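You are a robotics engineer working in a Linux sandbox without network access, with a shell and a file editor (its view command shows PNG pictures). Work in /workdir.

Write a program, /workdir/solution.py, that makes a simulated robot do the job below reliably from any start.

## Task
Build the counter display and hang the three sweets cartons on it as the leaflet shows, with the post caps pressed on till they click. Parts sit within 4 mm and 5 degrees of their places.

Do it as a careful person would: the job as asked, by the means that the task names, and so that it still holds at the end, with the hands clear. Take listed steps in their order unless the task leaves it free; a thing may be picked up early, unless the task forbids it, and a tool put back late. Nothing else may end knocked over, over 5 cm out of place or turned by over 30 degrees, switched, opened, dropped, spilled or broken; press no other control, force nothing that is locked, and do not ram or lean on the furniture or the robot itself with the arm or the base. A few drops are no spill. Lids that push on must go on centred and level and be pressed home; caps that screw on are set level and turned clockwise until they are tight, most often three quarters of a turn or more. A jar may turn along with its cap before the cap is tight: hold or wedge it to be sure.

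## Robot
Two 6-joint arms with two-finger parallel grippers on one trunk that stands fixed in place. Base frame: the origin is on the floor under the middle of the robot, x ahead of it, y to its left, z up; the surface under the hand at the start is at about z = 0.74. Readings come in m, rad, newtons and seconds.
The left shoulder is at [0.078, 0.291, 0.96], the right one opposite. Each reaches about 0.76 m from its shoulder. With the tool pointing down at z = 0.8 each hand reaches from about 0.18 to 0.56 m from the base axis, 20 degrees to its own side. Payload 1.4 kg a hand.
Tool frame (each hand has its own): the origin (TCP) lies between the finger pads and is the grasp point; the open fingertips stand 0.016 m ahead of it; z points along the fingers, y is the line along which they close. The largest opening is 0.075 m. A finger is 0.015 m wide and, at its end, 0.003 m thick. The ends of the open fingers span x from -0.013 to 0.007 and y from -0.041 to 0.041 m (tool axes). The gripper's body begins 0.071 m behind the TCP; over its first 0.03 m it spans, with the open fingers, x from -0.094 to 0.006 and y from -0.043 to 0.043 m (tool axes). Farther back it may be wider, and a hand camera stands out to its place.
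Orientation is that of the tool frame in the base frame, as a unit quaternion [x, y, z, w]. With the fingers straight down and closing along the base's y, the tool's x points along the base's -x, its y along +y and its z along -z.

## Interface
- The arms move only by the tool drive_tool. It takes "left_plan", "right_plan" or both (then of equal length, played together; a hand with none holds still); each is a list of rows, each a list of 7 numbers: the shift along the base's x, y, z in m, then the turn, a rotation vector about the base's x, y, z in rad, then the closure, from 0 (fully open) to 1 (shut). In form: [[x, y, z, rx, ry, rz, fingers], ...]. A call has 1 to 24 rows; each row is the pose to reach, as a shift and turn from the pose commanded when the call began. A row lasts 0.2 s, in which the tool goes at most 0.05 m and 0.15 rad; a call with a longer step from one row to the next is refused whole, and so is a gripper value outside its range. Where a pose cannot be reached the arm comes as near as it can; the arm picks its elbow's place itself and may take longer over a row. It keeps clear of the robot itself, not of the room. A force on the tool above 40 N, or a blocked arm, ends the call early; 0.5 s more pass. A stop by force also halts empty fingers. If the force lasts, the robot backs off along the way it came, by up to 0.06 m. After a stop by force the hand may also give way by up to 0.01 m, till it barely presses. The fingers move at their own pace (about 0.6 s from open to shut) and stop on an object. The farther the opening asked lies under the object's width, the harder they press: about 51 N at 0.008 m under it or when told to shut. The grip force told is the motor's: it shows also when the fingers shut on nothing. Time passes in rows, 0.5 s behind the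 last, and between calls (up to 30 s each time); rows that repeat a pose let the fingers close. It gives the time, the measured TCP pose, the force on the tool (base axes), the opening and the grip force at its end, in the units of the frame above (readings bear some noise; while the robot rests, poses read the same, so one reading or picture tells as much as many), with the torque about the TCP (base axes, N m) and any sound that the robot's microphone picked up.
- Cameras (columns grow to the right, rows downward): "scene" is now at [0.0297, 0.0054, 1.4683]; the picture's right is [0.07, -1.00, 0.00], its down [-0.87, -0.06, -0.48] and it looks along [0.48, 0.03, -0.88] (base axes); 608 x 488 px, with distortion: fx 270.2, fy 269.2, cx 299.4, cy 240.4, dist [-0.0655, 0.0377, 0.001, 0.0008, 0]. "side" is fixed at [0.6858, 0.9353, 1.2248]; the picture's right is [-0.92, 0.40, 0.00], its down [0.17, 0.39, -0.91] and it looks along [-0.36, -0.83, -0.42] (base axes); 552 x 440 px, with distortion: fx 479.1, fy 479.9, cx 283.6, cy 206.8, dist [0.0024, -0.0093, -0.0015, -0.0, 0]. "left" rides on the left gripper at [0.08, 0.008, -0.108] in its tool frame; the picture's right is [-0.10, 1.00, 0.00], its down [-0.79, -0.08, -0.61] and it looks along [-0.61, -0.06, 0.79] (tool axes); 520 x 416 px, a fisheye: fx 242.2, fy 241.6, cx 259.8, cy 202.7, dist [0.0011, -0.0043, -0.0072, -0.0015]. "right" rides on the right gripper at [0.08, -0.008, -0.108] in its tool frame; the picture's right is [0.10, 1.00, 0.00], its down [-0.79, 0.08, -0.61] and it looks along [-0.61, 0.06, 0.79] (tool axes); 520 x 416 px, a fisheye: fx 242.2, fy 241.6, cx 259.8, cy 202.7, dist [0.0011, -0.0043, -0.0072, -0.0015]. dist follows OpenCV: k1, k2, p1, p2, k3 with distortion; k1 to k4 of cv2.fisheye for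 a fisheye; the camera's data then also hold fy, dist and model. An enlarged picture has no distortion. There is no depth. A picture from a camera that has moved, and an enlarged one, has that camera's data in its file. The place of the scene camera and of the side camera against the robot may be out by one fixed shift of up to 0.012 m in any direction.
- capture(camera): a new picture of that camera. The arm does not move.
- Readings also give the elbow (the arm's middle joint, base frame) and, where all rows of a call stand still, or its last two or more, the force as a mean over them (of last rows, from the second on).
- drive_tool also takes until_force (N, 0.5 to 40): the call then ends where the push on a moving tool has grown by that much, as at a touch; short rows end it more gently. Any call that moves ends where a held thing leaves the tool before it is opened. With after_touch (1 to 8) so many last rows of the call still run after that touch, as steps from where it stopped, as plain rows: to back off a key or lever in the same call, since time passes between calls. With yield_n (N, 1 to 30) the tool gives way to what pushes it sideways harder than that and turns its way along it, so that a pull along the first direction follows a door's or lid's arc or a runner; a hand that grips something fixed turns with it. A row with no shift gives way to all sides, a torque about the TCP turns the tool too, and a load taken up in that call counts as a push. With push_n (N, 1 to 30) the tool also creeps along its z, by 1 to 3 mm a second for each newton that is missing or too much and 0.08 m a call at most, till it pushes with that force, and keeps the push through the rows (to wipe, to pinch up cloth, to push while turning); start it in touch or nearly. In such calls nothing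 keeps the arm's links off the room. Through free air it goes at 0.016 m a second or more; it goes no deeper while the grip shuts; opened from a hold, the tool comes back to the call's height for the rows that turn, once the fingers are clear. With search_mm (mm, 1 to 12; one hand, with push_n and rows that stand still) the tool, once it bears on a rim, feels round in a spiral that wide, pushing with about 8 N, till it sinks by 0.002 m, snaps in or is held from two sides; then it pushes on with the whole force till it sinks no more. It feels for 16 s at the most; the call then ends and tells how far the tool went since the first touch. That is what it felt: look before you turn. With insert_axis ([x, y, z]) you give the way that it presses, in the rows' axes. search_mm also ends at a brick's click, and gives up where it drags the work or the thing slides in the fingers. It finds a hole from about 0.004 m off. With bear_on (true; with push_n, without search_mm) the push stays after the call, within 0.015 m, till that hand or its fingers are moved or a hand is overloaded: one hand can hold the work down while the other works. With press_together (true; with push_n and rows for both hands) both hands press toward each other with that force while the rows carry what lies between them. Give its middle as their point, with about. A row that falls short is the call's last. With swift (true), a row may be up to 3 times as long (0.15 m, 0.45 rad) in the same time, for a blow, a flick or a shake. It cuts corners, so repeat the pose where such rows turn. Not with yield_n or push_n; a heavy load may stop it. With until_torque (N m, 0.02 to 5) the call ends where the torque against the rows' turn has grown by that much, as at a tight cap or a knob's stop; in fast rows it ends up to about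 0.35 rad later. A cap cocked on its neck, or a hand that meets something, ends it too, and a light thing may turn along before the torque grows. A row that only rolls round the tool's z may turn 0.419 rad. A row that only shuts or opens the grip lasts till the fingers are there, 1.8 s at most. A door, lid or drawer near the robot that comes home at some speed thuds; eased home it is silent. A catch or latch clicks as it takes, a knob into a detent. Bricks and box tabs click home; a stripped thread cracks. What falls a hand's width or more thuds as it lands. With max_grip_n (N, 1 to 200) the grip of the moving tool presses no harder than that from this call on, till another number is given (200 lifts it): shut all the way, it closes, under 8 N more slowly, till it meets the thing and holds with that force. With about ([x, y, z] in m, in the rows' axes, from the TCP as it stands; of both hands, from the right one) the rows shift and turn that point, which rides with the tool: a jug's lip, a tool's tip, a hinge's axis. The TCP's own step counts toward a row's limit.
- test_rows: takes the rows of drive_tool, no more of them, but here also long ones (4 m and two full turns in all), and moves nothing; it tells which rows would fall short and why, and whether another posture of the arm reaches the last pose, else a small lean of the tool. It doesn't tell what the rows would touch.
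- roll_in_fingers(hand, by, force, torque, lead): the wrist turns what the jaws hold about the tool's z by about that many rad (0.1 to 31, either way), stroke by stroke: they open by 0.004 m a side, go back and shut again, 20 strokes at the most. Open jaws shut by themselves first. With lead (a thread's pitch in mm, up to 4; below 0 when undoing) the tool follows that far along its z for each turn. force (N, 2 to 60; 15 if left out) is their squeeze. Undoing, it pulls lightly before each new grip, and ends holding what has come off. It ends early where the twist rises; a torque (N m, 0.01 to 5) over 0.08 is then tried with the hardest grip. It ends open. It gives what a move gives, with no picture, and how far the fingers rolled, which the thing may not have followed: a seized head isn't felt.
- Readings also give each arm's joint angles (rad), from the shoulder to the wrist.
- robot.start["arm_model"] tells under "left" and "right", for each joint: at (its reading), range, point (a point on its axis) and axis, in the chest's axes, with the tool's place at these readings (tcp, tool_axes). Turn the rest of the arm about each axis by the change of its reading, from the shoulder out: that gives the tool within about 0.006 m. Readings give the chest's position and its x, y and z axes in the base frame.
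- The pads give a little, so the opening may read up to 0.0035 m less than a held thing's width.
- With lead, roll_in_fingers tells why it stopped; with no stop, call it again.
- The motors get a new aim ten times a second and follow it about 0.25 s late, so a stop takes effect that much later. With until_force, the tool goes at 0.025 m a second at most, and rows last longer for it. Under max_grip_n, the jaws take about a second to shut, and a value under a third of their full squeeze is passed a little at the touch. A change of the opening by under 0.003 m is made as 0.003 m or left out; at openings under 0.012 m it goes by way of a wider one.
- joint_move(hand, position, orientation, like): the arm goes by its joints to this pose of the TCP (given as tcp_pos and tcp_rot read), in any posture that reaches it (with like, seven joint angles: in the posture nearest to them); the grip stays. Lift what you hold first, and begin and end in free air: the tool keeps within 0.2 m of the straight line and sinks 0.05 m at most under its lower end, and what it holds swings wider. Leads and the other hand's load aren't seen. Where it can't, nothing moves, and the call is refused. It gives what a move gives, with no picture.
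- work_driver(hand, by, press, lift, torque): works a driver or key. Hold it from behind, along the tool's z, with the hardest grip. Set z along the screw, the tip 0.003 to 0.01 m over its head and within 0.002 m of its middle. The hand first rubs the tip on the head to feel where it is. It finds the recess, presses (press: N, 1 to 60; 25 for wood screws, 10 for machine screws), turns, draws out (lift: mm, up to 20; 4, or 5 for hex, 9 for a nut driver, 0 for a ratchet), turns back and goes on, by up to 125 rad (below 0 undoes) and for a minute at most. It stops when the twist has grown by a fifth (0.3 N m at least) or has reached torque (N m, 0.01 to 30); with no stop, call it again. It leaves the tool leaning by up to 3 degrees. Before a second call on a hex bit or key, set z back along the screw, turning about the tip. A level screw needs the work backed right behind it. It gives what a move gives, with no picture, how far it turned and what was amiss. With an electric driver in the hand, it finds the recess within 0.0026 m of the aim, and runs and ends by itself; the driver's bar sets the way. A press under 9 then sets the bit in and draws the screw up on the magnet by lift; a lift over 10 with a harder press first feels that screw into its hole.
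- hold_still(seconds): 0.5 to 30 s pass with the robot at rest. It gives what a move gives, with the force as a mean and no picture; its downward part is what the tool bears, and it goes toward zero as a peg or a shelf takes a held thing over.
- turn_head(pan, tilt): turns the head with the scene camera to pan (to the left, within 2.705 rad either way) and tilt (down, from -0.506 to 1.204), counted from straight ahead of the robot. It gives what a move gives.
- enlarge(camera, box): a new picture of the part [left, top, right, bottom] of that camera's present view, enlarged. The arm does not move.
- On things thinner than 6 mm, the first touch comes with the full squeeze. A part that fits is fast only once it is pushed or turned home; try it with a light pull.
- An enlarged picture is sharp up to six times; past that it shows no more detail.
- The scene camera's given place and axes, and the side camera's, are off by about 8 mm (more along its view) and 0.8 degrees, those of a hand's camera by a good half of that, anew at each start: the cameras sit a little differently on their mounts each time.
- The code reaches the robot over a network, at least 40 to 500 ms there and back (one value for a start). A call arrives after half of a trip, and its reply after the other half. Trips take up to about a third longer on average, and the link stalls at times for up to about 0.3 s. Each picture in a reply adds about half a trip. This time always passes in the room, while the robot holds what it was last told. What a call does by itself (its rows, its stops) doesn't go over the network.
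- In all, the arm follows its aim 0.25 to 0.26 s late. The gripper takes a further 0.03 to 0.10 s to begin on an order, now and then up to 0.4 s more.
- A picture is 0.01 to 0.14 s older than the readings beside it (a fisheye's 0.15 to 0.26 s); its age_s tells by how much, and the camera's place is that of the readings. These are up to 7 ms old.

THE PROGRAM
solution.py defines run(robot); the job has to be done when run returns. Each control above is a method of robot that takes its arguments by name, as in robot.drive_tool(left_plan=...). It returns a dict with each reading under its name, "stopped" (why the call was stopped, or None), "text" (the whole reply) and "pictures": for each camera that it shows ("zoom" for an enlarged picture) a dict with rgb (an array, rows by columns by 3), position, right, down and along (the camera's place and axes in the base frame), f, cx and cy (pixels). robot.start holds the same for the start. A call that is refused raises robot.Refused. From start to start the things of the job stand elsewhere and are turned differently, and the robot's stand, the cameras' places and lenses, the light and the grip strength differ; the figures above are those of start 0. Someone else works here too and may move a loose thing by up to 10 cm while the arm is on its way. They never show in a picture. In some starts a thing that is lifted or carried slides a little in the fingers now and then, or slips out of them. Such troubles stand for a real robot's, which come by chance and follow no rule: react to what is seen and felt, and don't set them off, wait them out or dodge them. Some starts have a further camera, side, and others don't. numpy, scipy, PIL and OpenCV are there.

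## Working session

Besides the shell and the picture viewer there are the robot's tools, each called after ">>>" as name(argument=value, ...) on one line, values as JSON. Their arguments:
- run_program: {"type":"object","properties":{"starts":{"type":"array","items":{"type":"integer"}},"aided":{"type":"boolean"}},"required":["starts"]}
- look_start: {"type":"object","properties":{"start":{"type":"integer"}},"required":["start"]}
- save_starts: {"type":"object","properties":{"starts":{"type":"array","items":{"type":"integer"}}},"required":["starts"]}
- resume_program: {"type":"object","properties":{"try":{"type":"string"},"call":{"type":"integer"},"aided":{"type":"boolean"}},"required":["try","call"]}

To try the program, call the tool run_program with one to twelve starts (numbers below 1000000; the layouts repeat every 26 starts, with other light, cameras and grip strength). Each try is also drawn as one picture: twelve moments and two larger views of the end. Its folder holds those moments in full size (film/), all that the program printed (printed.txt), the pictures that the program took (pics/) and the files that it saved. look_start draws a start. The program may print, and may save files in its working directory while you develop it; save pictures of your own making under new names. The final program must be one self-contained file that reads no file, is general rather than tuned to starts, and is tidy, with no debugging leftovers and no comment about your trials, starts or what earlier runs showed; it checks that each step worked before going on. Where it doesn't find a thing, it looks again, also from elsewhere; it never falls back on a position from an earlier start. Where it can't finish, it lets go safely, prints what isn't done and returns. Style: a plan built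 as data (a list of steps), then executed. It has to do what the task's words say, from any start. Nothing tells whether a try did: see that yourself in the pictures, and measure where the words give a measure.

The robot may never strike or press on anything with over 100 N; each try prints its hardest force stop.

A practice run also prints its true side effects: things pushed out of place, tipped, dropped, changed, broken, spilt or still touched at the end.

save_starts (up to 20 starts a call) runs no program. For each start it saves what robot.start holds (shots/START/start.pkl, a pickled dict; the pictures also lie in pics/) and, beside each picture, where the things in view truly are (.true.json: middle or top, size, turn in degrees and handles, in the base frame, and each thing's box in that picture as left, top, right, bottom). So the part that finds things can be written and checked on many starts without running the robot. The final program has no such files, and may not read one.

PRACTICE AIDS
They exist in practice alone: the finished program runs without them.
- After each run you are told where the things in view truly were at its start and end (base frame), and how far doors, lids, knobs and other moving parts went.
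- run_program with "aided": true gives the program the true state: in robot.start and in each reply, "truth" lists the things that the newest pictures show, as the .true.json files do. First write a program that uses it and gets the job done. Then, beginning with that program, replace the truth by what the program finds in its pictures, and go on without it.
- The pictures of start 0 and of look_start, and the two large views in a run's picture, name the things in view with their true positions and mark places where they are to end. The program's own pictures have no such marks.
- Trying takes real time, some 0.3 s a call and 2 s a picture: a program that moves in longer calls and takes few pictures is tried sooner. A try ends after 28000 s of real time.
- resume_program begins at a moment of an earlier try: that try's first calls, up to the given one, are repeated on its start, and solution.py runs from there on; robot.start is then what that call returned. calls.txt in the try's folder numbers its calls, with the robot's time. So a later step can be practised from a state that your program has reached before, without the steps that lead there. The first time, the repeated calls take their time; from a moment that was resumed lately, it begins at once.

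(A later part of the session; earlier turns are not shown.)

```bash
cd /workdir; sed -n 1,420p src/c_planning.py
```

```text
from b_shapes import *  # DEV


# ---------------------------------------------------------------- grasps

@dataclass
class Grasps:
    """Ways to hold a part, as parallel arrays."""
    tool: np.ndarray    # the tool's pose in the part's frame
    width: np.ndarray
    force: np.ndarray
    cost: np.ndarray
    hand: np.ndarray    # index into HANDS
    leeway: np.ndarray  # how much of the safety margins may be used up, once the grasp has been taken

    def __getitem__(self, i):
        return Grasps(*(a[i] for a in vars(self).values()))

    def __len__(self):
        return len(self.cost)

    def some(self, count, rng):
        """At most count of them: half are the cheapest, the others are drawn by lot."""
        order = np.argsort(self.cost)
        rng.shuffle(order[count // 2:])
        return self[order[:count]]

    def also(self, other):
        return Grasps(*(np.concatenate(pair) for pair in zip(vars(self).values(), vars(other).values())))

    @property
    def skew(self):
        """The angle between the pads and the faces of the part that they hold."""
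        return np.arccos(np.abs(self.tool[..., :3, 1]).max(-1).clip(0, 1))

    def plus(self, cost):
        """Those that have a finite further cost, with that added."""
        return replace(self, cost=self.cost + cost)[np.isfinite(self.cost + cost)]


def pinches(point, axis, width, force, cost=0.0, depth=8, step=15, tilt=0):
    """Grasps that close along axis with the pads' middle at point, from all sides and either way round."""
    first = np.roll(axis, 1)
    frames = [rot(axis, a * DEG) @ np.array([np.cross(s * axis, first), s * axis, first]).T
              for a in range(0, 360, step) for s in (1, -1)]
    return [(at(*point) @ turn(Y, tilt) @ pose(R=R) @ at(-1, 0, -depth), width * MM, force, cost) for R in frames]


LAST_RESORT = 12.0
TEETH = [(s * y, width, cost) for s in (1, -1) for y, width, cost in ((35, 49, 0), (97.25, 33.5, 4))]    # of the notched pegboard


def by_the_tips(T, width, force, cost):
    """A grasp of a panel, drawn back so that the fingertips end just short of the far face, on which it may be lying."""
    side = np.sign(T[0, 2])
    beyond = (side * apply(T, np.array(rect((-5, 7), span(width / MM / 2 + 10), 16)) * MM)[:, 0]).max() / MM - 2.3
    return at(-side * beyond, 0, 0.6) @ T, width, force, cost + 1.5


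def panel_pinches(height):
    rows = [p for y in (0, 30, -30, 60, -60) for p in pinches((0, y, height - 14), X, 6, 50, abs(y) / 100)]
    if height < 75:
        for y, tilt in [*itertools.product((0, 30, -30), (0, 7, -7, 14, -14, 20, -20)), *[(y, 0) for y in (55, -55, 80, -80)]]:
            width = height * np.cos(tilt * DEG) + 6 * abs(np.sin(tilt * DEG))
            cost = abs(y) / 60 + abs(tilt) / 12 + LAST_RESORT * (abs(tilt) > 16)
            rows += [p for p in pinches((0, y, height / 2), Z, width, 25, cost, depth=-1 if tilt else 2, tilt=tilt) if abs(p[0][1, 2]) < 0.55]
    else:
        for (y, width, cost), lean, half in itertools.product(TEETH, range(-90, 91, 10), (0, 180)):
            R = rot(Z, half * DEG) @ rot(Y, -lean * DEG) @ DOWN
            edge = ((-3 if half else 3, y, 77.8), (-7, 0, -13)) if lean > 0 else ((0, y, 77.8), (5 if lean else -1, 0, -16))
            rows.append((at(*edge[0], R=R) @ at(*edge[1]), width * MM, 50, cost + abs(lean - 80) / 60))
    return rows + [by_the_tips(*row) for row in rows if abs(row[0][0, 2]) > 0.7 and abs(row[0][0, 1]) < 0.01]


def hook_pinches():
    """By the peg, best at a slant from which the hand's camera still sees the hook's plate, or by the top."""
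    by_peg = [(at(z=-30) @ turn(X, roll) @ T, width, force, cost + abs(roll) / 40 + 3 * ramp(T[0, 2], 0.68, 0.45))
              for x in (-22, -29, -36) for roll in (0, 30, -30, 60, -60, 90)
              for T, width, force, cost in pinches((x, 0, -0.5), Y, 4, 50, -(x + 22) / 30, depth=7, step=15 if roll else 5)]
    return by_peg + pinches((0, 0, -5), X, 13.4, 50, 0.3, step=10)


def carton_pinches():
    """By the sides, best not so steeply that the fingers' thick ends come between the tabs of hanging cartons."""
    by_sides = [(T, width, force, cost + 1.2 * (T[2, 2] < -0.55)) for z in (22, 38) for x in (0, 8, -8)
                for T, width, force, cost in pinches((x, 0, z), Y, 52, 12, abs(x) / 30, depth=6, step=10)]
    by_tab = [p for p in pinches((0, 0, 90), X, 3, 15, 2, depth=8) if p[0][2, 2] < -0.7]
    return by_sides + pinches((0, 0, 36), X, 34, 12, 1.5, depth=6, step=10) + by_tab


PINCHES = {
    "post": lambda: [p for z in range(25, 230, 20) for axis, width, cost in ((Y, 24, 0), (X, 20, 1))
                     for p in pinches((0, 0, z), axis, width, 50, cost + abs(z - 125) / 100, depth=5)],
    "plain": lambda: panel_pinches(70),
    "notched": lambda: panel_pinches(85),
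    "sign": lambda: panel_pinches(50),
    "hook": hook_pinches,
    "cap": lambda: [p for z in (7.5, 9.5, 11) for axis, width in ((Y, 29), (X, 25))
                    for p in pinches((0, 0, z), axis, width, 30, z / 15 - 0.5, depth=10, step=10)],
    "carton": carton_pinches,
}


# Blocks (mm) within the parts that the fingers can close on: the axes to close along, the skew (degrees) and force they bear.
BLOCKS = {
    "post": [((span(10), span(12), (50, 200)), (0, 1), 15, 50)],
    "plain": [((span(3), span(80), (0, 70)), (0, 2, 2), 15, 30)],
    "notched": [((span(3), span(110), (0, 75)), (0,), 10, 50), *[((span(3), span(24.5, y), (77, 85)), (1,), 8, 50) for y in (35, -35)]],
    "sign": [((span(3), span(80), (0, 50)), (0, 2, 2), 15, 30)],
    "hook": [(((-6.7, -3.7), span(10), (-40, 0)), (0, 1), 15, 30), ((span(6.7), span(10), (-17, 4)), (0, 1), 25, 30),
             (((-50, -10), span(2), span(2, -30)), (1, 2), 45, 50)],
    "cap": [((span(12.5), span(14.5), (0, 15)), (0, 1, 0, 1, 2), 40, 20)],
    "carton": [((span(17), span(26), (0, 52)), (0, 1, 1), 28, 12), ((span(1.5), span(24), (68, 96)), (0,), 15, 15)],
}


def random_grasps(kind, rng, n):
    """Grasps anywhere on the part's blocks and from any side, also askew."""
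    blocks = [(np.array(size).T * MM, np.eye(3)[k], skew, force) for size, axes, skew, force in BLOCKS[kind] for k in axes]
    pick = rng.integers(len(blocks), size=n)
    size, axis, skew, force = (np.array(a)[pick] for a in zip(*blocks))
    skew = skew * DEG * rng.random(n)
    extent = size[:, 1] - size[:, 0]
    shift = (extent - 6 * MM).clip(0) * rng.uniform(-0.5, 0.5, (n, 3)) * (1 - axis)
    y = rng.choice([-1, 1], (n, 1)) * unit(axis + np.tan(skew)[:, None] * unit(np.cross(axis, rng.normal(size=(n, 3)))))
    z = unit(np.cross(y, rng.normal(size=(n, 3))))
    back = rng.uniform([-3, 0, -15], [1, 0, -5], (n, 3))
    tool = pose(size.mean(1) + shift, np.stack([np.cross(y, z), y, z], -1)) @ pose(back * MM)
    width = np.minimum((np.abs(y) * extent).sum(1), (extent * axis).sum(1) / np.cos(skew) + 0.015 * np.tan(skew))
    cost = 2 + 5 * skew + 4 * ramp(back[:, 2], -12, -15) + norm(size.mean(1) + shift - SHAPES[kind].centre, axis=1) / SHAPES[kind].radius
    return Grasps(tool, width, force, cost, rng.integers(2, size=n), 0 * cost)[width < OPEN - 4 * MM]


def tipped(shape, tool, width):
    """The tool's poses in the part's frame if the part has tipped between the pads till they are only so far apart."""
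    found = []
    for axis, way in itertools.product(np.eye(3), (1, -1)):
        R = rot(axis, way * np.arange(5, 100) * DEG) @ tool[:3, :3]
        misfit = np.abs(np.ptp(R[:, :, 1] @ shape.corners.T, axis=1) - width)
        found += [pose(tool[:3, 3], R[misfit.argmin()])] * int(misfit.min() < 1.5 * MM)
    return found


def hand_gap(T, width, planes):
    return np.min([gap(shape, poses, planes) for shape, poses in hand_bodies(T, width)], axis=0)


def lowest(bodies):
    """The height of the lowest point of shapes at their poses."""
    return np.min([(T[..., 2, :3] @ shape.corners.T).min(-1) + T[..., 2, 3] - shape.pad for shape, T in bodies], axis=0)


def fitting(kind, grasps):
    """Those grasps in which nothing but the pads touches the part."""
    return grasps[hand_gap(grasps.tool, grasps.width + 4 * MM, SHAPES[kind].planes) > 0.5 * MM]


def all_grasps(kind):
    tool, width, force, cost = (np.array(a * 2) for a in zip(*PINCHES[kind]()))
    return fitting(kind, Grasps(tool, width, force, cost, np.arange(len(cost)) // (len(cost) // 2), 0 * cost))


def fingertip_presses(point):
    """Tool poses with the lowest corner of the shut fingertips on a point (mm), the steepest being the cheapest."""
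    lean, heading, roll = (a.ravel() for a in np.meshgrid(range(0, 61, 10), range(0, 360, 20), range(0, 360, 45)))
    R = rot(Z, heading * DEG) @ rot(Y, lean * DEG) @ rot(Z, roll * DEG) @ DOWN
    tips = np.array(rect((-5, 7), span(3), 16)) * MM
    weight = np.exp(-R[:, 2] @ tips.T / MM)
    tool = at(*point) @ pose(R=R) @ pose(-weight @ tips / weight.sum(1, keepdims=True))
    fit = R[:, 2, 0] < np.sin(35 * DEG)
    tool, cost = np.tile(tool[fit], (2, 1, 1)), np.tile(lean[fit] / 30, 2)
    return Grasps(tool, 0 * cost, 0 * cost, cost, np.arange(len(cost)) // fit.sum(), 0 * cost)


def opening(width):
    return np.clip(width + 0.013, 0.016, OPEN)


# ---------------------------------------------------------------- parts and their seats

@dataclass
class Seat:
    """A place where a part stays by itself, with the way out of it as shifts (mm) from there."""
    name: str
    pose: np.ndarray
    way: tuple
    cost: float = 0.0
    mates: tuple = ()   # the seats of the parts that make this one
    mouth: float = 0    # how far (mm) above the seat the part first meets a rim that it has to pass

    def poses(self):
        leaning = self.pose @ HOOK_LEAN if self.way == HOOK_WAY else self.pose
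        return [self.pose] + [at(*shift) @ leaning for shift in self.way]

    def stations(self, step):
        stops = self.poses()
        return np.concatenate([self.pose[None]] + [straight(a, b, step) for a, b in zip(stops, stops[1:])])


@dataclass(eq=False)
class Part:
    name: str
    kind: str
    pose: np.ndarray
    seat: Seat = None
    colour: str = None
    clicked: bool = False
    belief: float = 0.0     # how strongly the pictures have shown that it is the way round that its pose says
    missed: tuple = ()      # the spots at which a close look did not find it
    last: np.ndarray = None     # the pose of its middle when it first got lost since it was last taken

    @property
    def shape(self):
        return SHAPES[self.kind]

    @property
    def middle(self):
        return apply(self.pose, self.shape.centre)

    def lay(self, T, seat=None):
        self.pose, self.seat = T, seat or resting(T)

    def lose(self):
        self.last = self.pose @ pose(self.shape.centre) if self.last is None else self.last
        self.pose, self.seat, self.belief = None, None, 0.0


def up(*heights):
    return tuple((0, 0, z) for z in heights)


# A hook goes on with its top leaning toward the board, so that its lip is sure to pass behind.
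HOOK_WAY, HOOK_LEAN = ((0, 0, 26), (-12, 0, 32)), at(0.8, 0, -17) @ turn(Y, 4.5) @ at(z=17)
PEG_WAY = ((0, 0, 7), (-12, 0, 7), (-22, 0, 12), (-42, 0, 12))
SEAT_LIST = [
    Seat("mat", at(), ()),
    *[Seat(f"holder {i}", at(x, y, 0), up(50), mouth=30) for i, (x, y) in enumerate(HOLDERS)],
    *[Seat(f"rack {kind}", at(x, RACK_Y, 0), up(37), mouth=17) for kind, x in RACKS.items()],
    *[Seat(f"rail {i}", at(0, y, RAIL_TOP), HOOK_WAY, mouth=17) for i, y in enumerate(RAIL_Y)],
    *[Seat(f"socket {i}", at(POST_X, s * POST_Y, 10), up(50), mates=("mat",), mouth=35) for i, s in enumerate((1, -1))],
    *[Seat(f"grooves {kind}", at(POST_X, 0, z), up(POST_TOP + 12 - z), mates=("socket 0", "socket 1"), mouth=POST_TOP - z)
      for kind, z in (("plain", 45), ("notched", 115), ("sign", 200))],
    *[Seat(f"notch {i}", at(POST_X, y, 192), HOOK_WAY, mates=("grooves notched",), mouth=17) for i, y in enumerate(NOTCHES)],
    *[Seat(f"top {i}", at(POST_X, s * POST_Y, POST_TOP - 8), up(20), mates=(f"socket {i}",), mouth=8) for i, s in enumerate((1, -1))],
    *[Seat(f"peg {i}", at(POST_X - 37, y, 76), PEG_WAY, mates=(f"notch {i}",)) for i, y in enumerate(NOTCHES)],
]
SEATS = {seat.name: seat for seat in SEAT_LIST}


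def resting(T, cost=0.0):
    return Seat("table", T, up(35), cost)


def dropped(shape, xy, R):
    """Poses with the shape's middle over xy, lowered until it touches the table, the mat or what is fixed on it."""
    T = pose(np.c_[xy, np.zeros(len(xy))], R) @ pose(-shape.centre)
    P = apply(T, np.vstack([shape.corners, shape.points[::3]]))
    floor = np.full(P.shape[:2], TABLE_Z * MM)
    for hull in MAT.hulls + STANDS.hulls + FOOT.hulls:
        low, high = hull.min(0), hull.max(0)
        if (xy.min(0) - shape.radius < high[:2]).all() and (xy.max(0) + shape.radius > low[:2]).all():
            floor = np.maximum(floor, np.where(((P[..., :2] > low[:2]) & (P[..., :2] < high[:2])).all(-1), high[2], -1))
    T[:, 2, 3] += (floor - P[..., 2]).max(1)
    return T


def half_turn(axis, z=0):
    return at(z=z) @ turn(axis, 180) @ at(z=-z)


SAME = {kind: [np.eye(4), half_turn(Z)] for kind in SHAPES}
SAME["hook"] = [np.eye(4)]
SAME["post"] += [half_turn(X, 125), half_turn(Y, 125)]
TURNED_OVER = {"cap": half_turn(X, 7.6), "sign": half_turn(X, 25)}
TELLING_SIDE = {"hook": Y, "cap": Z}
SET_DOWN = {"cap": [at(), at(z=12.5) @ turn(Y, 90) @ at(z=-7.5), at(z=14.5) @ turn(X, 90) @ at(z=-7.5)],
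            "carton": [at(), at(z=17) @ turn(Y, 90) @ at(z=-40)]}
TAKES = {"foot": ("mat",), "post": ("holder", "socket"), "hook": ("rail", "notch"), "cap": ("top",), "carton": ("peg",),
         **{kind: (f"rack {kind}", f"grooves {kind}") for kind in RACKS}}
LANE = Shape(solid(box((-250, 0), span(50), (-60, 150))), spacing=1000)


def same_pose(part, A, B, shift, angle):
    """Whether two poses put the part, or the part turned so that it looks the same, in one place."""
    centre = pose(part.shape.centre)
    steps = np.array([step_between(A @ same @ centre, B @ centre) for same in SAME[part.kind]])
    return ((norm(steps[:, :3], axis=1) < shift) & (norm(steps[:, 3:], axis=1) < angle)).any()


def variants(kind, seat):
    """The seat for each way round that the part may sit in it. A panel may be let go a little above its end."""
    drops = (0, 14, 24) if seat.name.startswith("grooves") else (0,)
    return [replace(seat, pose=at(z=d) @ seat.pose @ same, way=tuple((x, y, z - d) for x, y, z in seat.way), cost=seat.cost + d / 20, mouth=seat.mouth - d)
            for d in drops for same in SAME[kind]]


# ---------------------------------------------------------------- what an arm can do

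class Arm:
    """An arm's true kinematics in the kit frame, as far as the pictures have shown them."""

    def __init__(self, name, kit):
        self.name, self.side = name, 1 if name == "left" else -1
        self.shoulder = pose([0.06, 0.3 * self.side, 0.96])
        self.base = inv(kit) @ self.shoulder
        self.offset = np.zeros(6)

    def solve(self, T):
        return joints_for(self.side, inv(self.base) @ T)

    def frames(self, q):
        return [self.base @ F for F in links(self.side, q)]

    def slack(self, q):
        """How far joint angles stay from their limits and from the straight elbow."""
        read = q - self.offset
        room = np.minimum(read - JOINT_LOW, JOINT_HIGH - read)
        room[..., 2] = np.minimum((np.minimum(q, read)[..., 2] - FORE_ANGLE - 0.1) / 2, 2.6 - read[..., 2])
        return room.min(-1)

    def bodies(self, q, width):
        F = self.frames(q)
        return list(zip(LIMBS, F)) + hand_bodies(F[-1], width)

    def gap(self, q, width, planes, load=None):
        """Clearance at each posture q; load: a held shape and its pose in the tool's frame."""
        bodies = self.bodies(q, width)[1:]
        if load:
            bodies.append((load[0], bodies[3][1] @ load[1]))
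        with_shoulder = np.concatenate([planes, planes_of([(LIMBS[0], self.base)])])
        told = self.shoulder @ np.array(links(self.side, q - self.offset))
        return np.min([gap(shape, T, with_shoulder if k > 1 else planes) for k, (shape, T) in enumerate(bodies)]
                      + [gap(shape, T, GUARD.planes) for shape, T in [(LIMBS[3], told[3]), *hand_bodies(told[-1], width)]], axis=0)


# ---------------------------------------------------------------- choosing grasps

REGRASP = 3.0
LEAST_SLACK = 0.03
PULLS = [(x * d, y * d) for d in (15, 35, 70, 120) for x, y in ((-1, 0), (1, 0), (0, 1), (0, -1))]
BACK_SHIFTS = [rot(Y, a * DEG) @ (-Z * d * MM) for a, d in ((0, 45), (35, 45), (-35, 45), (0, 75), (70, 45), (0, 30), (-70, 45))]


def exposure(P):
    """A cost for holding a part at these points: from over the table's edge or the display, it would fall badly."""
    return 3 * ramp(P[:, 0], -0.1, -0.22) + ramp(P[:, 0], -0.07, -0.02) * ramp(np.abs(P[:, 1]), 0.22, 0.16) + 2 * P[:, 2]


def poses_of(seats):
    return np.array([seat.pose for seat in seats]).reshape(-1, 4, 4)


def hopeful(costs, count):
    """The indices of the lowest finite costs."""
    return np.argsort(costs)[:min(np.isfinite(costs).sum(), count)]


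@dataclass
class Leg:
    """What to do with a held part: put it into a seat, or hold it out in the air for the other hand's grasp."""
    cost: float
    grasp: Grasps
    seat: Seat
    taker: Grasps = None
    final: bool = False


class World:
    """The arms, the parts and the furniture."""

    def __init__(self, kit):
        self.parts = []
        self.rng = np.random.default_rng(0)
        self.seed = 0           # plans drawn with one seed agree with each other
        self.failures = []      # hands and tool poses with which something went wrong
        self.grasps = {kind: all_grasps(kind) for kind in PINCHES}
        self.place(kit)

    def place(self, kit):
        """Sets the kit frame's pose in the robot's base frame."""
        self.kit = kit
        self.arms = [Arm(name, kit) for name in HANDS]

    def lots(self, draw=0):
        return np.random.default_rng([self.seed, draw])

    def furniture(self):
        return [(shape, np.eye(4)) for shape in (TABLE, MAT, STANDS, ROOM)] + [(TRUNK, inv(self.kit))]

    def standing(self, without=()):
        """All bodies but the table and the mat."""
        return self.bodies(without)[2:]

    def bodies(self, without=()):
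        return self.furniture() + [(p.shape, p.pose) for p in self.parts if p not in without and p.pose is not None]

    def loose(self):
        return [p for p in self.parts if p.seat and p.seat.name == "table"]

    def in_seat(self, name):
        return next((p for p in self.parts if p.seat and p.seat.name == name), None)

    def mates(self, seat):
        return [part for name in seat.mates if (part := self.in_seat(name))]

    def as_built(self, seat):
        """The seat, moved along with the parts that make it."""
        mates = self.mates(seat)
        if not mates:
            return seat
        ideal, real = (np.vstack([apply(T(p), p.shape.corners) for p in mates]) for T in (lambda p: p.seat.pose, lambda p: p.pose))
        R = Rotation.align_vectors(real - real.mean(0), ideal - ideal.mean(0))[0].as_matrix()
        return replace(seat, pose=pose(real.mean(0) - R @ ideal.mean(0), R) @ seat.pose)

    def sits_well(self, part, roughly=False):
        shift, angle = (6, 15) if roughly else (3.5, 4.5)
        return same_pose(part, self.as_built(part.seat).pose, part.pose, shift * MM, angle * DEG)

    def exit(self, part):
        """The seat that a part is in, as the part lies. One that has got under something is drawn out before it is lifted."""
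```

```bash
cd /workdir; sed -n 420,800p src/c_planning.py
```

```text
        """The seat that a part is in, as the part lies. One that has got under something is drawn out before it is lifted."""
        seat, planes = replace(part.seat, pose=part.pose), planes_of(self.standing([part]))
        pulls = [replace(seat, way=((x, y, 2), (x, y, 35))) for x, y in PULLS if seat.name == "table"]
        return next((s for s in [seat, *pulls] if (clear := gap(part.shape, s.stations(0.005), planes)).min() > min(clear[0], MM) - 1.5 * MM), seat)

    def planes(self, hand, without=()):
        """What this hand has to keep clear of, with the other arm parked."""
        return planes_of(self.bodies(without) + self.arms[1 - hand].bodies(PARKED, OPEN))

    def misgiving(self, place, grasps):
        """A cost for each grasp that would bring a hand to about where it has failed before."""
        cost = np.zeros(len(grasps))
        for hand, T in self.failures if len(grasps) else ():
            cost += 1.2 * (grasps.hand == hand) * np.exp(-norm(step_between(T, place @ grasps.tool) / sigmas(30, 20), axis=1) ** 2)
        return cost

    def reach(self, part, seat, grasps, without=()):
        """The cost of each grasp at a seat (inf if it cannot be had), and the shift by which the open hand backs off."""
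        cost, back = np.full(len(grasps), np.inf), np.zeros((len(grasps), 3))
        way = seat.stations(0.03)
        others = planes_of((p.shape, p.pose) for p in self.loose() if p is not part and p not in without)
        if gap(part.shape, way[-1:], others).min() < 0:
            return cost, back
        for hand, arm in enumerate(self.arms):
            i = np.flatnonzero(grasps.hand == hand)
            q = arm.solve(way @ grasps.tool[i, None])
            slack = np.where(np.abs(np.diff(q, axis=1)).max((1, 2)) < 0.7, arm.slack(q).min(1) + 10 * grasps.leeway[i], -1)
            i, q, slack = (a[slack > LEAST_SLACK] for a in (i, q, slack))
            if not len(i):
                continue
            planes = self.planes(hand, (part, *without))
            clear = arm.gap(q[:, 0], opening(grasps.width[i]), planes) + grasps.leeway[i]
            i, q, slack, clear = (a[clear > 0] for a in (i, q, slack, clear))
            if not len(i):
                continue
            further = arm.gap(q.reshape(-1, 6), np.repeat(grasps.width[i], len(way)), planes).reshape(len(i), -1)
            clear = np.minimum(clear, further.min(1) + grasps.leeway[i])
            i, slack, clear = (a[clear > 0] for a in (i, slack, clear))
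            ease, back[i] = self.back_off(arm, part.shape, seat.pose, grasps[i], planes)
            cost[i] = ease + 0.05 / slack + 3 * MM / (clear + 1.5 * MM)
        return cost + self.misgiving(seat.pose, grasps), back

    @staticmethod
    def back_off(arm, shape, place, grasps, planes):
        """The best straight way for the open hand away from a part: its cost, and the shift in the tool's frame."""
        cost, back = np.full(len(grasps), np.inf), np.zeros((len(grasps), 3))
        own = planes_of([(shape, place)])
        for k, shift in enumerate(BACK_SHIFTS):
            i = np.flatnonzero(cost > 0.5 + 0.1 * k)
            if not len(i):
                break
            q = arm.solve(place @ grasps.tool[i, None] @ pose(np.array([0, 0.25, 0.5, 1])[:, None] * shift))
            slack = np.where(np.abs(np.diff(q, axis=1)).max((1, 2)) < 0.7, arm.slack(q).min(1) + 10 * grasps.leeway[i], -1)
            i, q = i[slack > LEAST_SLACK], q[slack > LEAST_SLACK, 1:]
            if not len(i):
                continue
            clear = arm.gap(q.reshape(-1, 6), np.repeat(opening(grasps.width[i]), 3), np.concatenate([planes, own])).reshape(-1, 3)
            clear += grasps.leeway[i, None]
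            new = np.where((clear.min(1) > 0) & (clear[:, 2] > 4 * MM), 0.1 * k + 4 * MM / np.maximum(clear[:, 2], MM), np.inf)
            i, new = i[new < cost[i]], new[new < cost[i]]
            cost[i], back[i] = new, shift
        return cost, back

    def at_seats(self, part, seats, grasps, without):
        """For each grasp the cost at the best of the seats, and that seat's index."""
        costs = np.array([self.reach(part, seat, grasps, without)[0] + seat.cost for seat in seats])
        return costs.min(0), costs.argmin(0)

    def pickups(self, part, without=()):
        """The grasps with which a part can be taken from where it is. Odd ones are sought where the usual ones are few."""
        def possible(grasps):
            return grasps.plus(self.reach(part, self.exit(part), grasps, without)[0])

        found = possible(self.grasps[part.kind])
        if len(found) < 8 and part.seat.name == "table":
            grasps = random_grasps(part.kind, self.lots(), 120000)
            grasps = grasps[np.isfinite(self.hopes(part.pose[None], grasps, LEAST_SLACK, TABLE_Z * MM)[0])]
            grasps = grasps[hand_gap(part.pose @ grasps.tool, opening(grasps.width), MAT.planes) > 0]
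            found = found.also(possible(fitting(part.kind, grasps[:3000])))
        return found

    def enders(self, part, goal, without=()):
        """The grasps with which a part can be brought into the goal seat."""
        grasps = self.grasps[part.kind]
        return grasps.plus(self.at_seats(part, variants(part.kind, goal), grasps, without)[0])

    def built(self, kinds=("post", "hook", *RACKS)):
        """The world as it will be when the parts of these kinds are in the display, with no loose things."""
        later = copy.copy(self)
        later.parts = [p for p in self.parts if p.kind not in (*kinds, *SET_DOWN)]
        later.parts += [Part(kind, kind, seat.pose, seat) for kind in kinds for seat in SEAT_LIST if seat.name.startswith(TAKES[kind][-1])]
        return later

    def hardship(self, part):
        """How hard a part is to pick up: the mean cost of the few best grasps."""
        return np.sort(np.r_[self.pickups(part).cost, [9] * 6])[:6].mean()

    def asides(self, part, goal):
        """Legs that bring a loose part to where it is out of the way and can still be had once the display stands."""
        later, rng = self.built(), self.lots()
        seats, starts, ends = self.spare_seats(part, rng), self.pickups(part).some(80, rng), later.enders(part, goal).some(120, rng)
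        lanes = [(LANE, at(y=y)) for y in (-80, 80)] + [(LANE, p.pose) for p in self.parts if p.seat and p.seat.name.startswith("rail")]
        room = np.array([gap(part.shape, poses_of(seats), planes_of([lane])) for lane in lanes])
        extra = [s.cost for s in seats] + 2 * (1 - room / FAR).clip(0, 1.5).sum(0)
        hope = extra + sum((self.hopes(poses_of(seats), g) + g.cost).min(1, initial=np.inf) for g in (starts, ends))
        legs = []
        for k in hopeful(hope, 80):
            before = starts.cost + self.reach(part, seats[k], starts)[0]
            cost = before.min() + extra[k]
            if np.isfinite(cost) and np.isfinite(cost := cost + (ends.cost + later.reach(part, seats[k], ends)[0]).min()):
                legs.append(Leg(cost, starts[before.argmin()], seats[k], final=True))
            if len(legs) == 8:
                break
        return sorted(legs, key=lambda leg: leg.cost)

    def riddance(self, part, grasp, blind):
        """The best way to be rid of a held part: into a spare seat, or else onto the mat as flat as the hand can lay it."""
        tilts = rot(X, np.array([0, 15, -15, 30, -30]) * DEG)[:, None] @ rot(Y, np.arange(-60, 61, 15) * DEG)
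        faces = pose(R=tilts.reshape(-1, 3, 3) @ DOWN @ grasp.tool[:3, :3].T) @ pose(-part.shape.centre)
        faces[:, 2, 3] -= np.minimum(lowest([(part.shape, faces)]), lowest(hand_bodies(faces @ grasp.tool, opening(grasp.width))) - MM)
        faces = faces[np.argsort(apply(faces, part.shape.centre)[:, 2])]
        for seats in [self.spare_seats(part, self.rng)] * (not blind) + [self.free_spots(part, faces[:n], self.rng) for n in (3, 12, 45)]:
            for k in hopeful(self.hopes(poses_of(seats), grasp[None])[:, 0] + [s.cost for s in seats], 60):
                if np.isfinite(self.reach(part, seats[k], grasp[None])[0][0]):
                    return Leg(0, grasp, seats[k])

    def route(self, part, starts, goal, without=()):
        """The first leg of the cheapest way to bring a part, held with one of the starts, into the goal seat."""
        if not len(starts):
            return None
        seats = variants(part.kind, goal)
        cost, which = self.at_seats(part, seats, starts, without)
        askew = np.where((starts.skew < 23 * DEG) & (part.kind in RACKS), LAST_RESORT, np.inf)
        cost += np.where((starts.skew > 16 * DEG) & bool(goal.mates), askew, 0)
        i = (starts.cost + cost).argmin()
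        best = Leg(starts.cost[i] + cost[i], starts[i], seats[which[i]], final=True)
        if best.cost > starts.cost.min() + REGRASP + 1 and len(ends := self.enders(part, goal, without)):
            for draw, between in enumerate((0, 300, 500)):
                best = Router(self, part, without, starts, ends, between, self.lots(draw)).first_leg(best)
                if np.isfinite(best.cost):
                    break
        return best if np.isfinite(best.cost) else None

    def spare_seats(self, part, rng):
        """Free places where the part can be put down for a while."""
        if part.kind not in SET_DOWN:
            return [v for s in self.free_seats(part) if not s.name.startswith("grooves") for v in variants(part.kind, s)[:2]]
        first, *others = SET_DOWN[part.kind]
        return self.free_spots(part, np.array([first] + [face @ same for face in others for same in SAME[part.kind]]), rng)

    def free_seats(self, part):
        """The seats for parts of this kind that are complete and hold no other part."""
        return [s for s in SEAT_LIST if s.name.startswith(TAKES[part.kind]) and self.in_seat(s.name) in (None, part)
                and len(self.mates(s)) == len(s.mates)]

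    def free_spots(self, part, faces, rng, n=2500):
        """Clear places on the mat for the part, lying as one of the faces say; the first is preferred."""
        face = rng.integers(len(faces), size=n) * (rng.random(n) < 0.6)
        spots = rng.uniform([MAT_X[0] + 40, MAT_Y[0] + 30, 0], [MAT_X[1] - 40, MAT_Y[1] - 30, 0], (n, 3)) * MM
        T = pose(spots, rot(Z, rng.uniform(0, 2 * np.pi, n))) @ faces[face]
        planes = planes_of(self.bodies([part]))
        beside = planes[(planes @ np.array([0, 0, -0.02, 1])).max(1) > 0.021]
        free = gap(part.shape, T, beside) > 0.018
        return [resting(t, 0.5 * (f > 0)) for t, f in zip(T[free], face[free])]

    def hopes(self, places, grasps, slack=2 * LEAST_SLACK, floor=0.0):
        """A quick guess at the cost of each grasp at each of the part's poses, from the joints' limits and the floor alone."""
        cost = np.full((len(places), len(grasps)), np.inf)
        for hand, arm in enumerate(self.arms):
            g = np.flatnonzero(grasps.hand == hand)
            T = places[:, None] @ grasps.tool[g]
            room = arm.slack(arm.solve(T))
            p, k = np.nonzero(room > slack)
            above = lowest(hand_bodies(T[p, k], opening(grasps.width[g[k]]))) > floor
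            cost[p, g[k]] = np.where(above, 0.1 / room[p, k], np.inf)
        return cost

    def showing(self, part, grasp, start, eye, n=20000):
        """A posture near start in which a held part turns its telling side to the eye, and the hand's camera sees the mat."""
        arm, planes = self.arms[grasp.hand], self.planes(grasp.hand, [part])
        middles = apply(inv(self.kit), self.rng.uniform([0.22, -0.22, 0.92], [0.45, 0.22, 1.17], (n, 3)))
        places = pose(middles, Rotation.random(n, self.rng).as_matrix()) @ pose(-part.shape.centre)
        tools = places @ grasp.tool
        q = arm.solve(tools)
        facing = np.abs((places[:, :3, :3] @ TELLING_SIDE[part.kind] * unit(eye - middles)).sum(1))
        astray = 1 + (tools[:, :3, :3] @ HAND_SIGHT * unit(middles)).sum(1)
        cost = 8 * np.abs(facing - 0.8) + 2 * astray + 2 * norm((q - start) * LEVER, axis=1) + exposure(middles) / 2
        cost[arm.slack(q) < 0.12] = np.inf
        best = hopeful(cost, 150)
        best = best[arm.gap(q[best], grasp.width, planes, (part.shape, inv(grasp.tool))) > 0.025]
        covered = [hidden(apply(places[k], part.shape.points), eye, planes_of(arm.bodies(q[k], grasp.width)), -MM).mean() for k in best]
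        return q[best[(cost[best] + 6 * np.array(covered)).argmin()]] if len(best) else start

    def vantage(self, hand, mount, points, odds, n=20000):
        """The posture from which a hand's camera best sees the points, going by their odds; and how well it does."""
        arm, planes = self.arms[hand], self.planes(hand)
        R = Rotation.random(n, self.rng).as_matrix()
        R = R[R[:, 2, 2] < -0.45]
        aims = points[self.rng.choice(len(points), len(R), p=odds / odds.sum())]
        cameras = pose(aims - R[..., 2] * self.rng.uniform(0.22, 0.4, (len(R), 1)), R)
        q = arm.solve(cameras @ inv(mount))
        cameras, q = (a[arm.slack(q) > 0.12] for a in (cameras, q))
        seen = apply(inv(cameras), points)
        worth = odds * ramp(unit(seen)[..., 2], 0.65, 0.85) * ramp(norm(seen, axis=2), 0.55, 0.25)
        best = np.argsort(-worth.sum(1))[:400]
        best = self.rng.permutation(best[arm.gap(q[best], OPEN, planes) > 0.025])[:40]
        merits = [worth[k] @ ~hidden(points, cameras[k, :3, 3], planes_of(self.standing() + arm.bodies(q[k], OPEN))) for k in best]
        return (q[best[np.argmax(merits)]], max(merits)) if merits else (PARKED, 0)

    def meeting(self, part, place, mine, other, without=()):
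        """Cost and back-off shift for one hand of a handover while the other holds the part at place."""
        arm, second = self.arms[mine.hand], self.arms[other.hand]
        planes = planes_of(self.bodies([part, *without]) + second.bodies(second.solve(place @ other.tool), opening(other.width)))
        clear = arm.gap(arm.solve(place @ mine.tool)[None], opening(mine.width), planes)[0]
        cost, back = self.back_off(arm, part.shape, place, mine[None], planes)
        return (cost + self.misgiving(place, mine[None]))[0] + (0.008 / clear if clear > 0.006 else np.inf), back[0]


class Router:
    """Seeks the cheapest chain of set-downs and handovers from one of the start grasps to one of the end grasps.

    Each link has a guessed cost at first, and is checked in full only once it lies on the best chain.
    """

    def __init__(self, world, part, without, starts, ends, between, rng):
        self.world, self.part, self.without = world, part, without
        starts, ends, usual = starts.some(80, rng), ends.some(120, rng), world.grasps[part.kind]
        self.grasps = grasps = starts.also(usual[rng.permutation(len(usual))[:between]]).also(ends)
        self.is_start, self.is_end = np.arange(len(grasps)) < len(starts), np.arange(len(grasps)) >= len(grasps) - len(ends)
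        self.seats = world.spare_seats(part, rng)
        self.at_seat = world.hopes(poses_of(self.seats), grasps)
        self.passing = np.full((len(grasps), len(grasps)), np.inf)
        self.seat_checked, self.meetings = np.zeros(len(self.seats), bool), {}
        if between or part.kind not in SET_DOWN:
            middles = apply(inv(world.kit), rng.uniform([0.25, -0.15, 0.93], [0.44, 0.2, 1.12], (1500, 3)))
            places = pose(middles, Rotation.random(len(middles), rng).as_matrix()) @ pose(-part.shape.centre)
            self.places = places[gap(part.shape, places, planes_of(world.bodies([part, *without]))) >= 0.03]
            self.in_air = world.hopes(self.places, grasps) + (part.kind in SET_DOWN) + exposure(apply(self.places, part.shape.centre))[:, None] / 4
            by_a_tooth = (part.kind == "notched") & (grasps.width > 0.02)
            self.in_air += 3 * by_a_tooth * ramp(self.places[:, 2, 2:3], 0.95, 0.3)
            for a in np.flatnonzero(~self.is_end):
                b = np.flatnonzero(~self.is_start & (grasps.hand != grasps.hand[a]))
                b = b[hand_gap(grasps.tool[b], opening(grasps.width[b]), planes_of(hand_bodies(grasps.tool[a], opening(grasps.width[a])))) > 0.008]
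                there = self.in_air[np.isfinite(self.in_air[:, a])]
                self.passing[a, b] = (there[:, a, None] + there[:, b]).min(0, initial=np.inf)

    def best_chain(self, distrust):
        """The cheapest chain's cost and its links (grasp, seat or None, next grasp); unchecked links cost distrust more."""
        at_seat = self.at_seat + distrust / 2 * ~self.seat_checked[:, None]
        passing = self.passing + distrust
        for a, b in self.meetings:
            passing[a, b] = self.passing[a, b]
        to_go = np.where(self.is_end, 0, np.inf)
        while True:
            taking = np.where(self.is_start, np.inf, REGRASP + self.grasps.cost + to_go)
            by_seat = at_seat + ((at_seat + taking).min(1) + [s.cost for s in self.seats])[:, None]
            by_air = passing + taking
            shorter = np.minimum(by_seat.min(0, initial=np.inf), by_air.min(1))
            if not (shorter < to_go).any():
                break
            to_go = np.minimum(to_go, shorter)
        total = np.where(self.is_start, self.grasps.cost + to_go, np.inf)
        links, a = [], total.argmin()
        while np.isfinite(total.min()) and not self.is_end[a]:
            seat = None if by_air[a].min() == to_go[a] else by_seat[:, a].argmin()
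            links.append((a, seat, (by_air[a] if seat is None else at_seat[seat] + taking).argmin()))
            a = links[-1][2]
        return total.min(), links

    def check(self, a, seat, b):
        """Puts a link's true cost in place of the guess. Grasps that disappoint are trusted less elsewhere."""
        world, grasps = self.world, self.grasps
        if seat is not None:
            g = np.isfinite(self.at_seat[seat])
            self.at_seat[seat, g] = world.reach(self.part, self.seats[seat], grasps[g], self.without)[0]
            self.seat_checked[seat] = True
            self.at_seat[np.ix_(~self.seat_checked, g & np.isinf(self.at_seat[seat]))] += 0.05
            return
        hope = self.in_air[:, a] + self.in_air[:, b]
        for k in hopeful(hope, 3):
            cost = hope[k] + sum(world.meeting(self.part, self.places[k], grasps[i], grasps[j], self.without)[0] for i, j in ((a, b), (b, a)))
            if np.isfinite(cost):
                break
        else:
            self.passing[a] += 0.1
            self.passing[:, b] += 0.1
        self.passing[a, b], self.meetings[a, b] = cost, Seat("air", self.places[k], ())

    def first_leg(self, rival):
        """The first leg of the best chain that holds up, or the rival leg if there is no cheaper one."""
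        for distrust in np.r_[0.5 + 0.04 * np.arange(150), 1e3]:
            cost, links = self.best_chain(distrust)
            if cost >= min(rival.cost, 1e3):
                break
            unchecked = [(a, seat, b) for a, seat, b in links if not ((a, b) in self.meetings if seat is None else self.seat_checked[seat])]
            if not unchecked:
                a, seat, b = links[0]
                return Leg(cost, self.grasps[a], *((self.meetings[a, b], self.grasps[b]) if seat is None else (self.seats[seat],)))
            self.check(*unchecked[0])
        return rival


# ---------------------------------------------------------------- finding ways

LEVER = np.array([0.5, 0.5, 0.4, 0.3, 0.25, 0.15])     # about how far the arm's parts move for a radian of each joint


class Wayfinder:
    """Finds postures between which an arm can move straight, by growing a tree of ways from either end."""

    def __init__(self, arm, rng, ends, clearance):
        self.arm, self.rng, self.ends, self.clearance = arm, rng, np.array(ends), clearance
        self.end_gaps = clearance(self.ends)
        self.slack = min(arm.slack(self.ends).min() - 0.01, 0.1)
        self.room = FAR / 2

    def advance(self, a, b, partly=False):
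        """The share of each straight way from a to b that is free, or 0 unless partly. Near the ends, less room will do."""
        count = (norm((b - a) * LEVER, axis=1) / 0.012).astype(int) + 1
        owner = np.repeat(np.arange(len(b)), count)
        steps = np.arange(len(owner)) - np.repeat(np.cumsum(count) - count, count)
        q = b[owner] - (1 - (steps + 1) / count[owner])[:, None] * (b - a)[owner]
        needed = (self.end_gaps - 0.002 + 0.06 * norm((q[:, None] - self.ends) * LEVER, axis=2)).min(1).clip(None, self.room)
        free = count.copy()
        for batch in (steps % 9 == 5, (steps % 3 == 2) & (steps % 9 != 5), steps % 3 != 2):
            k = np.flatnonzero(batch & (steps < free[owner]))
            k = k[self.clearance(q[k]) < needed[k]]
            np.minimum.at(free, owner[k], steps[k] * partly)
        return free / count

    def aims(self, tree, n=14):
        """Random postures: some a little back, up or aside from the tree's tips, some round the straight way."""
        rng, tips = self.rng, np.array([tree[k][-1] for k in self.rng.integers(len(tree), size=n)])
        T, moves = self.arm.frames(tips)[-1], rng.normal(size=(n, 6)) * sigmas(50, 10) * rng.random((n, 1))
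        moves[:, :3] += rng.uniform(-0.08, 0.16, (n, 1)).clip(0) * T[:, 2, :3] - rng.uniform(-0.08, 0.16, (n, 1)).clip(0) * Z
        wide = self.ends[0] + rng.uniform(-0.2, 1.2, (n, 1)) * np.diff(self.ends, axis=0) + rng.normal(size=(n, 6)) * rng.uniform(0.05, 0.7, (n, 1))
        aims = np.vstack([self.arm.solve(T @ twist(moves)), wide])
        return aims[self.arm.slack(aims) > self.slack]

    def grow(self, tree, aims, most):
        """Lengthens the ways of a tree toward the aims. Gives those that got there, by the aim's index."""
        tips = np.array([way[-1] for way in tree])
        distance = norm((aims[:, None] - tips) * LEVER, axis=2)
        nearest, far = distance.argmin(1), distance.min(1) + 1e-9
        a, limit = tips[nearest], np.minimum(1, most / far)
        share = limit * self.advance(a, a + limit[:, None] * (aims - a), partly=True)
        ways = [tree[k] + [q] for k, q in zip(nearest, a + share[:, None] * (aims - a))]
        tree += [way for way, gained in zip(ways, share * far) if gained > 0.012]
        return {k: ways[k] for k in np.flatnonzero(share == 1)}

    def shortened(self, way):
        """The way with its corners cut, and in the opposite direction."""
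        points = np.vstack([np.linspace(a, b, int(norm((b - a) * LEVER) / 0.06) + 2)[1:] for a, b in zip(way, way[1:])])
        short = [way[0]]
        while len(points):
            farthest_first = np.array_split(np.arange(len(points))[::-1], len(points) // 5 + 1)
            k = next((k for some in farthest_first for k in some[self.advance(short[-1], points[some]) == 1]), 0)
            short, points = short + [points[k]], points[k + 1:]
        return short[::-1]

    def find(self):
        trees = [[self.ends[0]]], [[self.ends[1]]]
        for k, room in enumerate(np.linspace(0.027, 0.004, 40)):
            self.room = min(room, FAR / 2)
            if self.advance(self.ends[0], self.ends[1:])[0] == 1:
                return self.ends
            tree, other = trees[k % 2], trees[1 - k % 2]
            old = len(tree)
            self.grow(tree, self.aims(tree), 0.25)
            fresh = tree[old:] or tree[:1]
            ways = [fresh[i] + way[-2::-1] for i, way in self.grow(other, np.array([way[-1] for way in fresh]), np.inf).items()]
            if ways:
                way = min(ways, key=lambda way: norm(np.diff(way, axis=0) * LEVER, axis=1).sum())
                return self.shortened(self.shortened(way[::-1] if k % 2 else way))
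        return None
```

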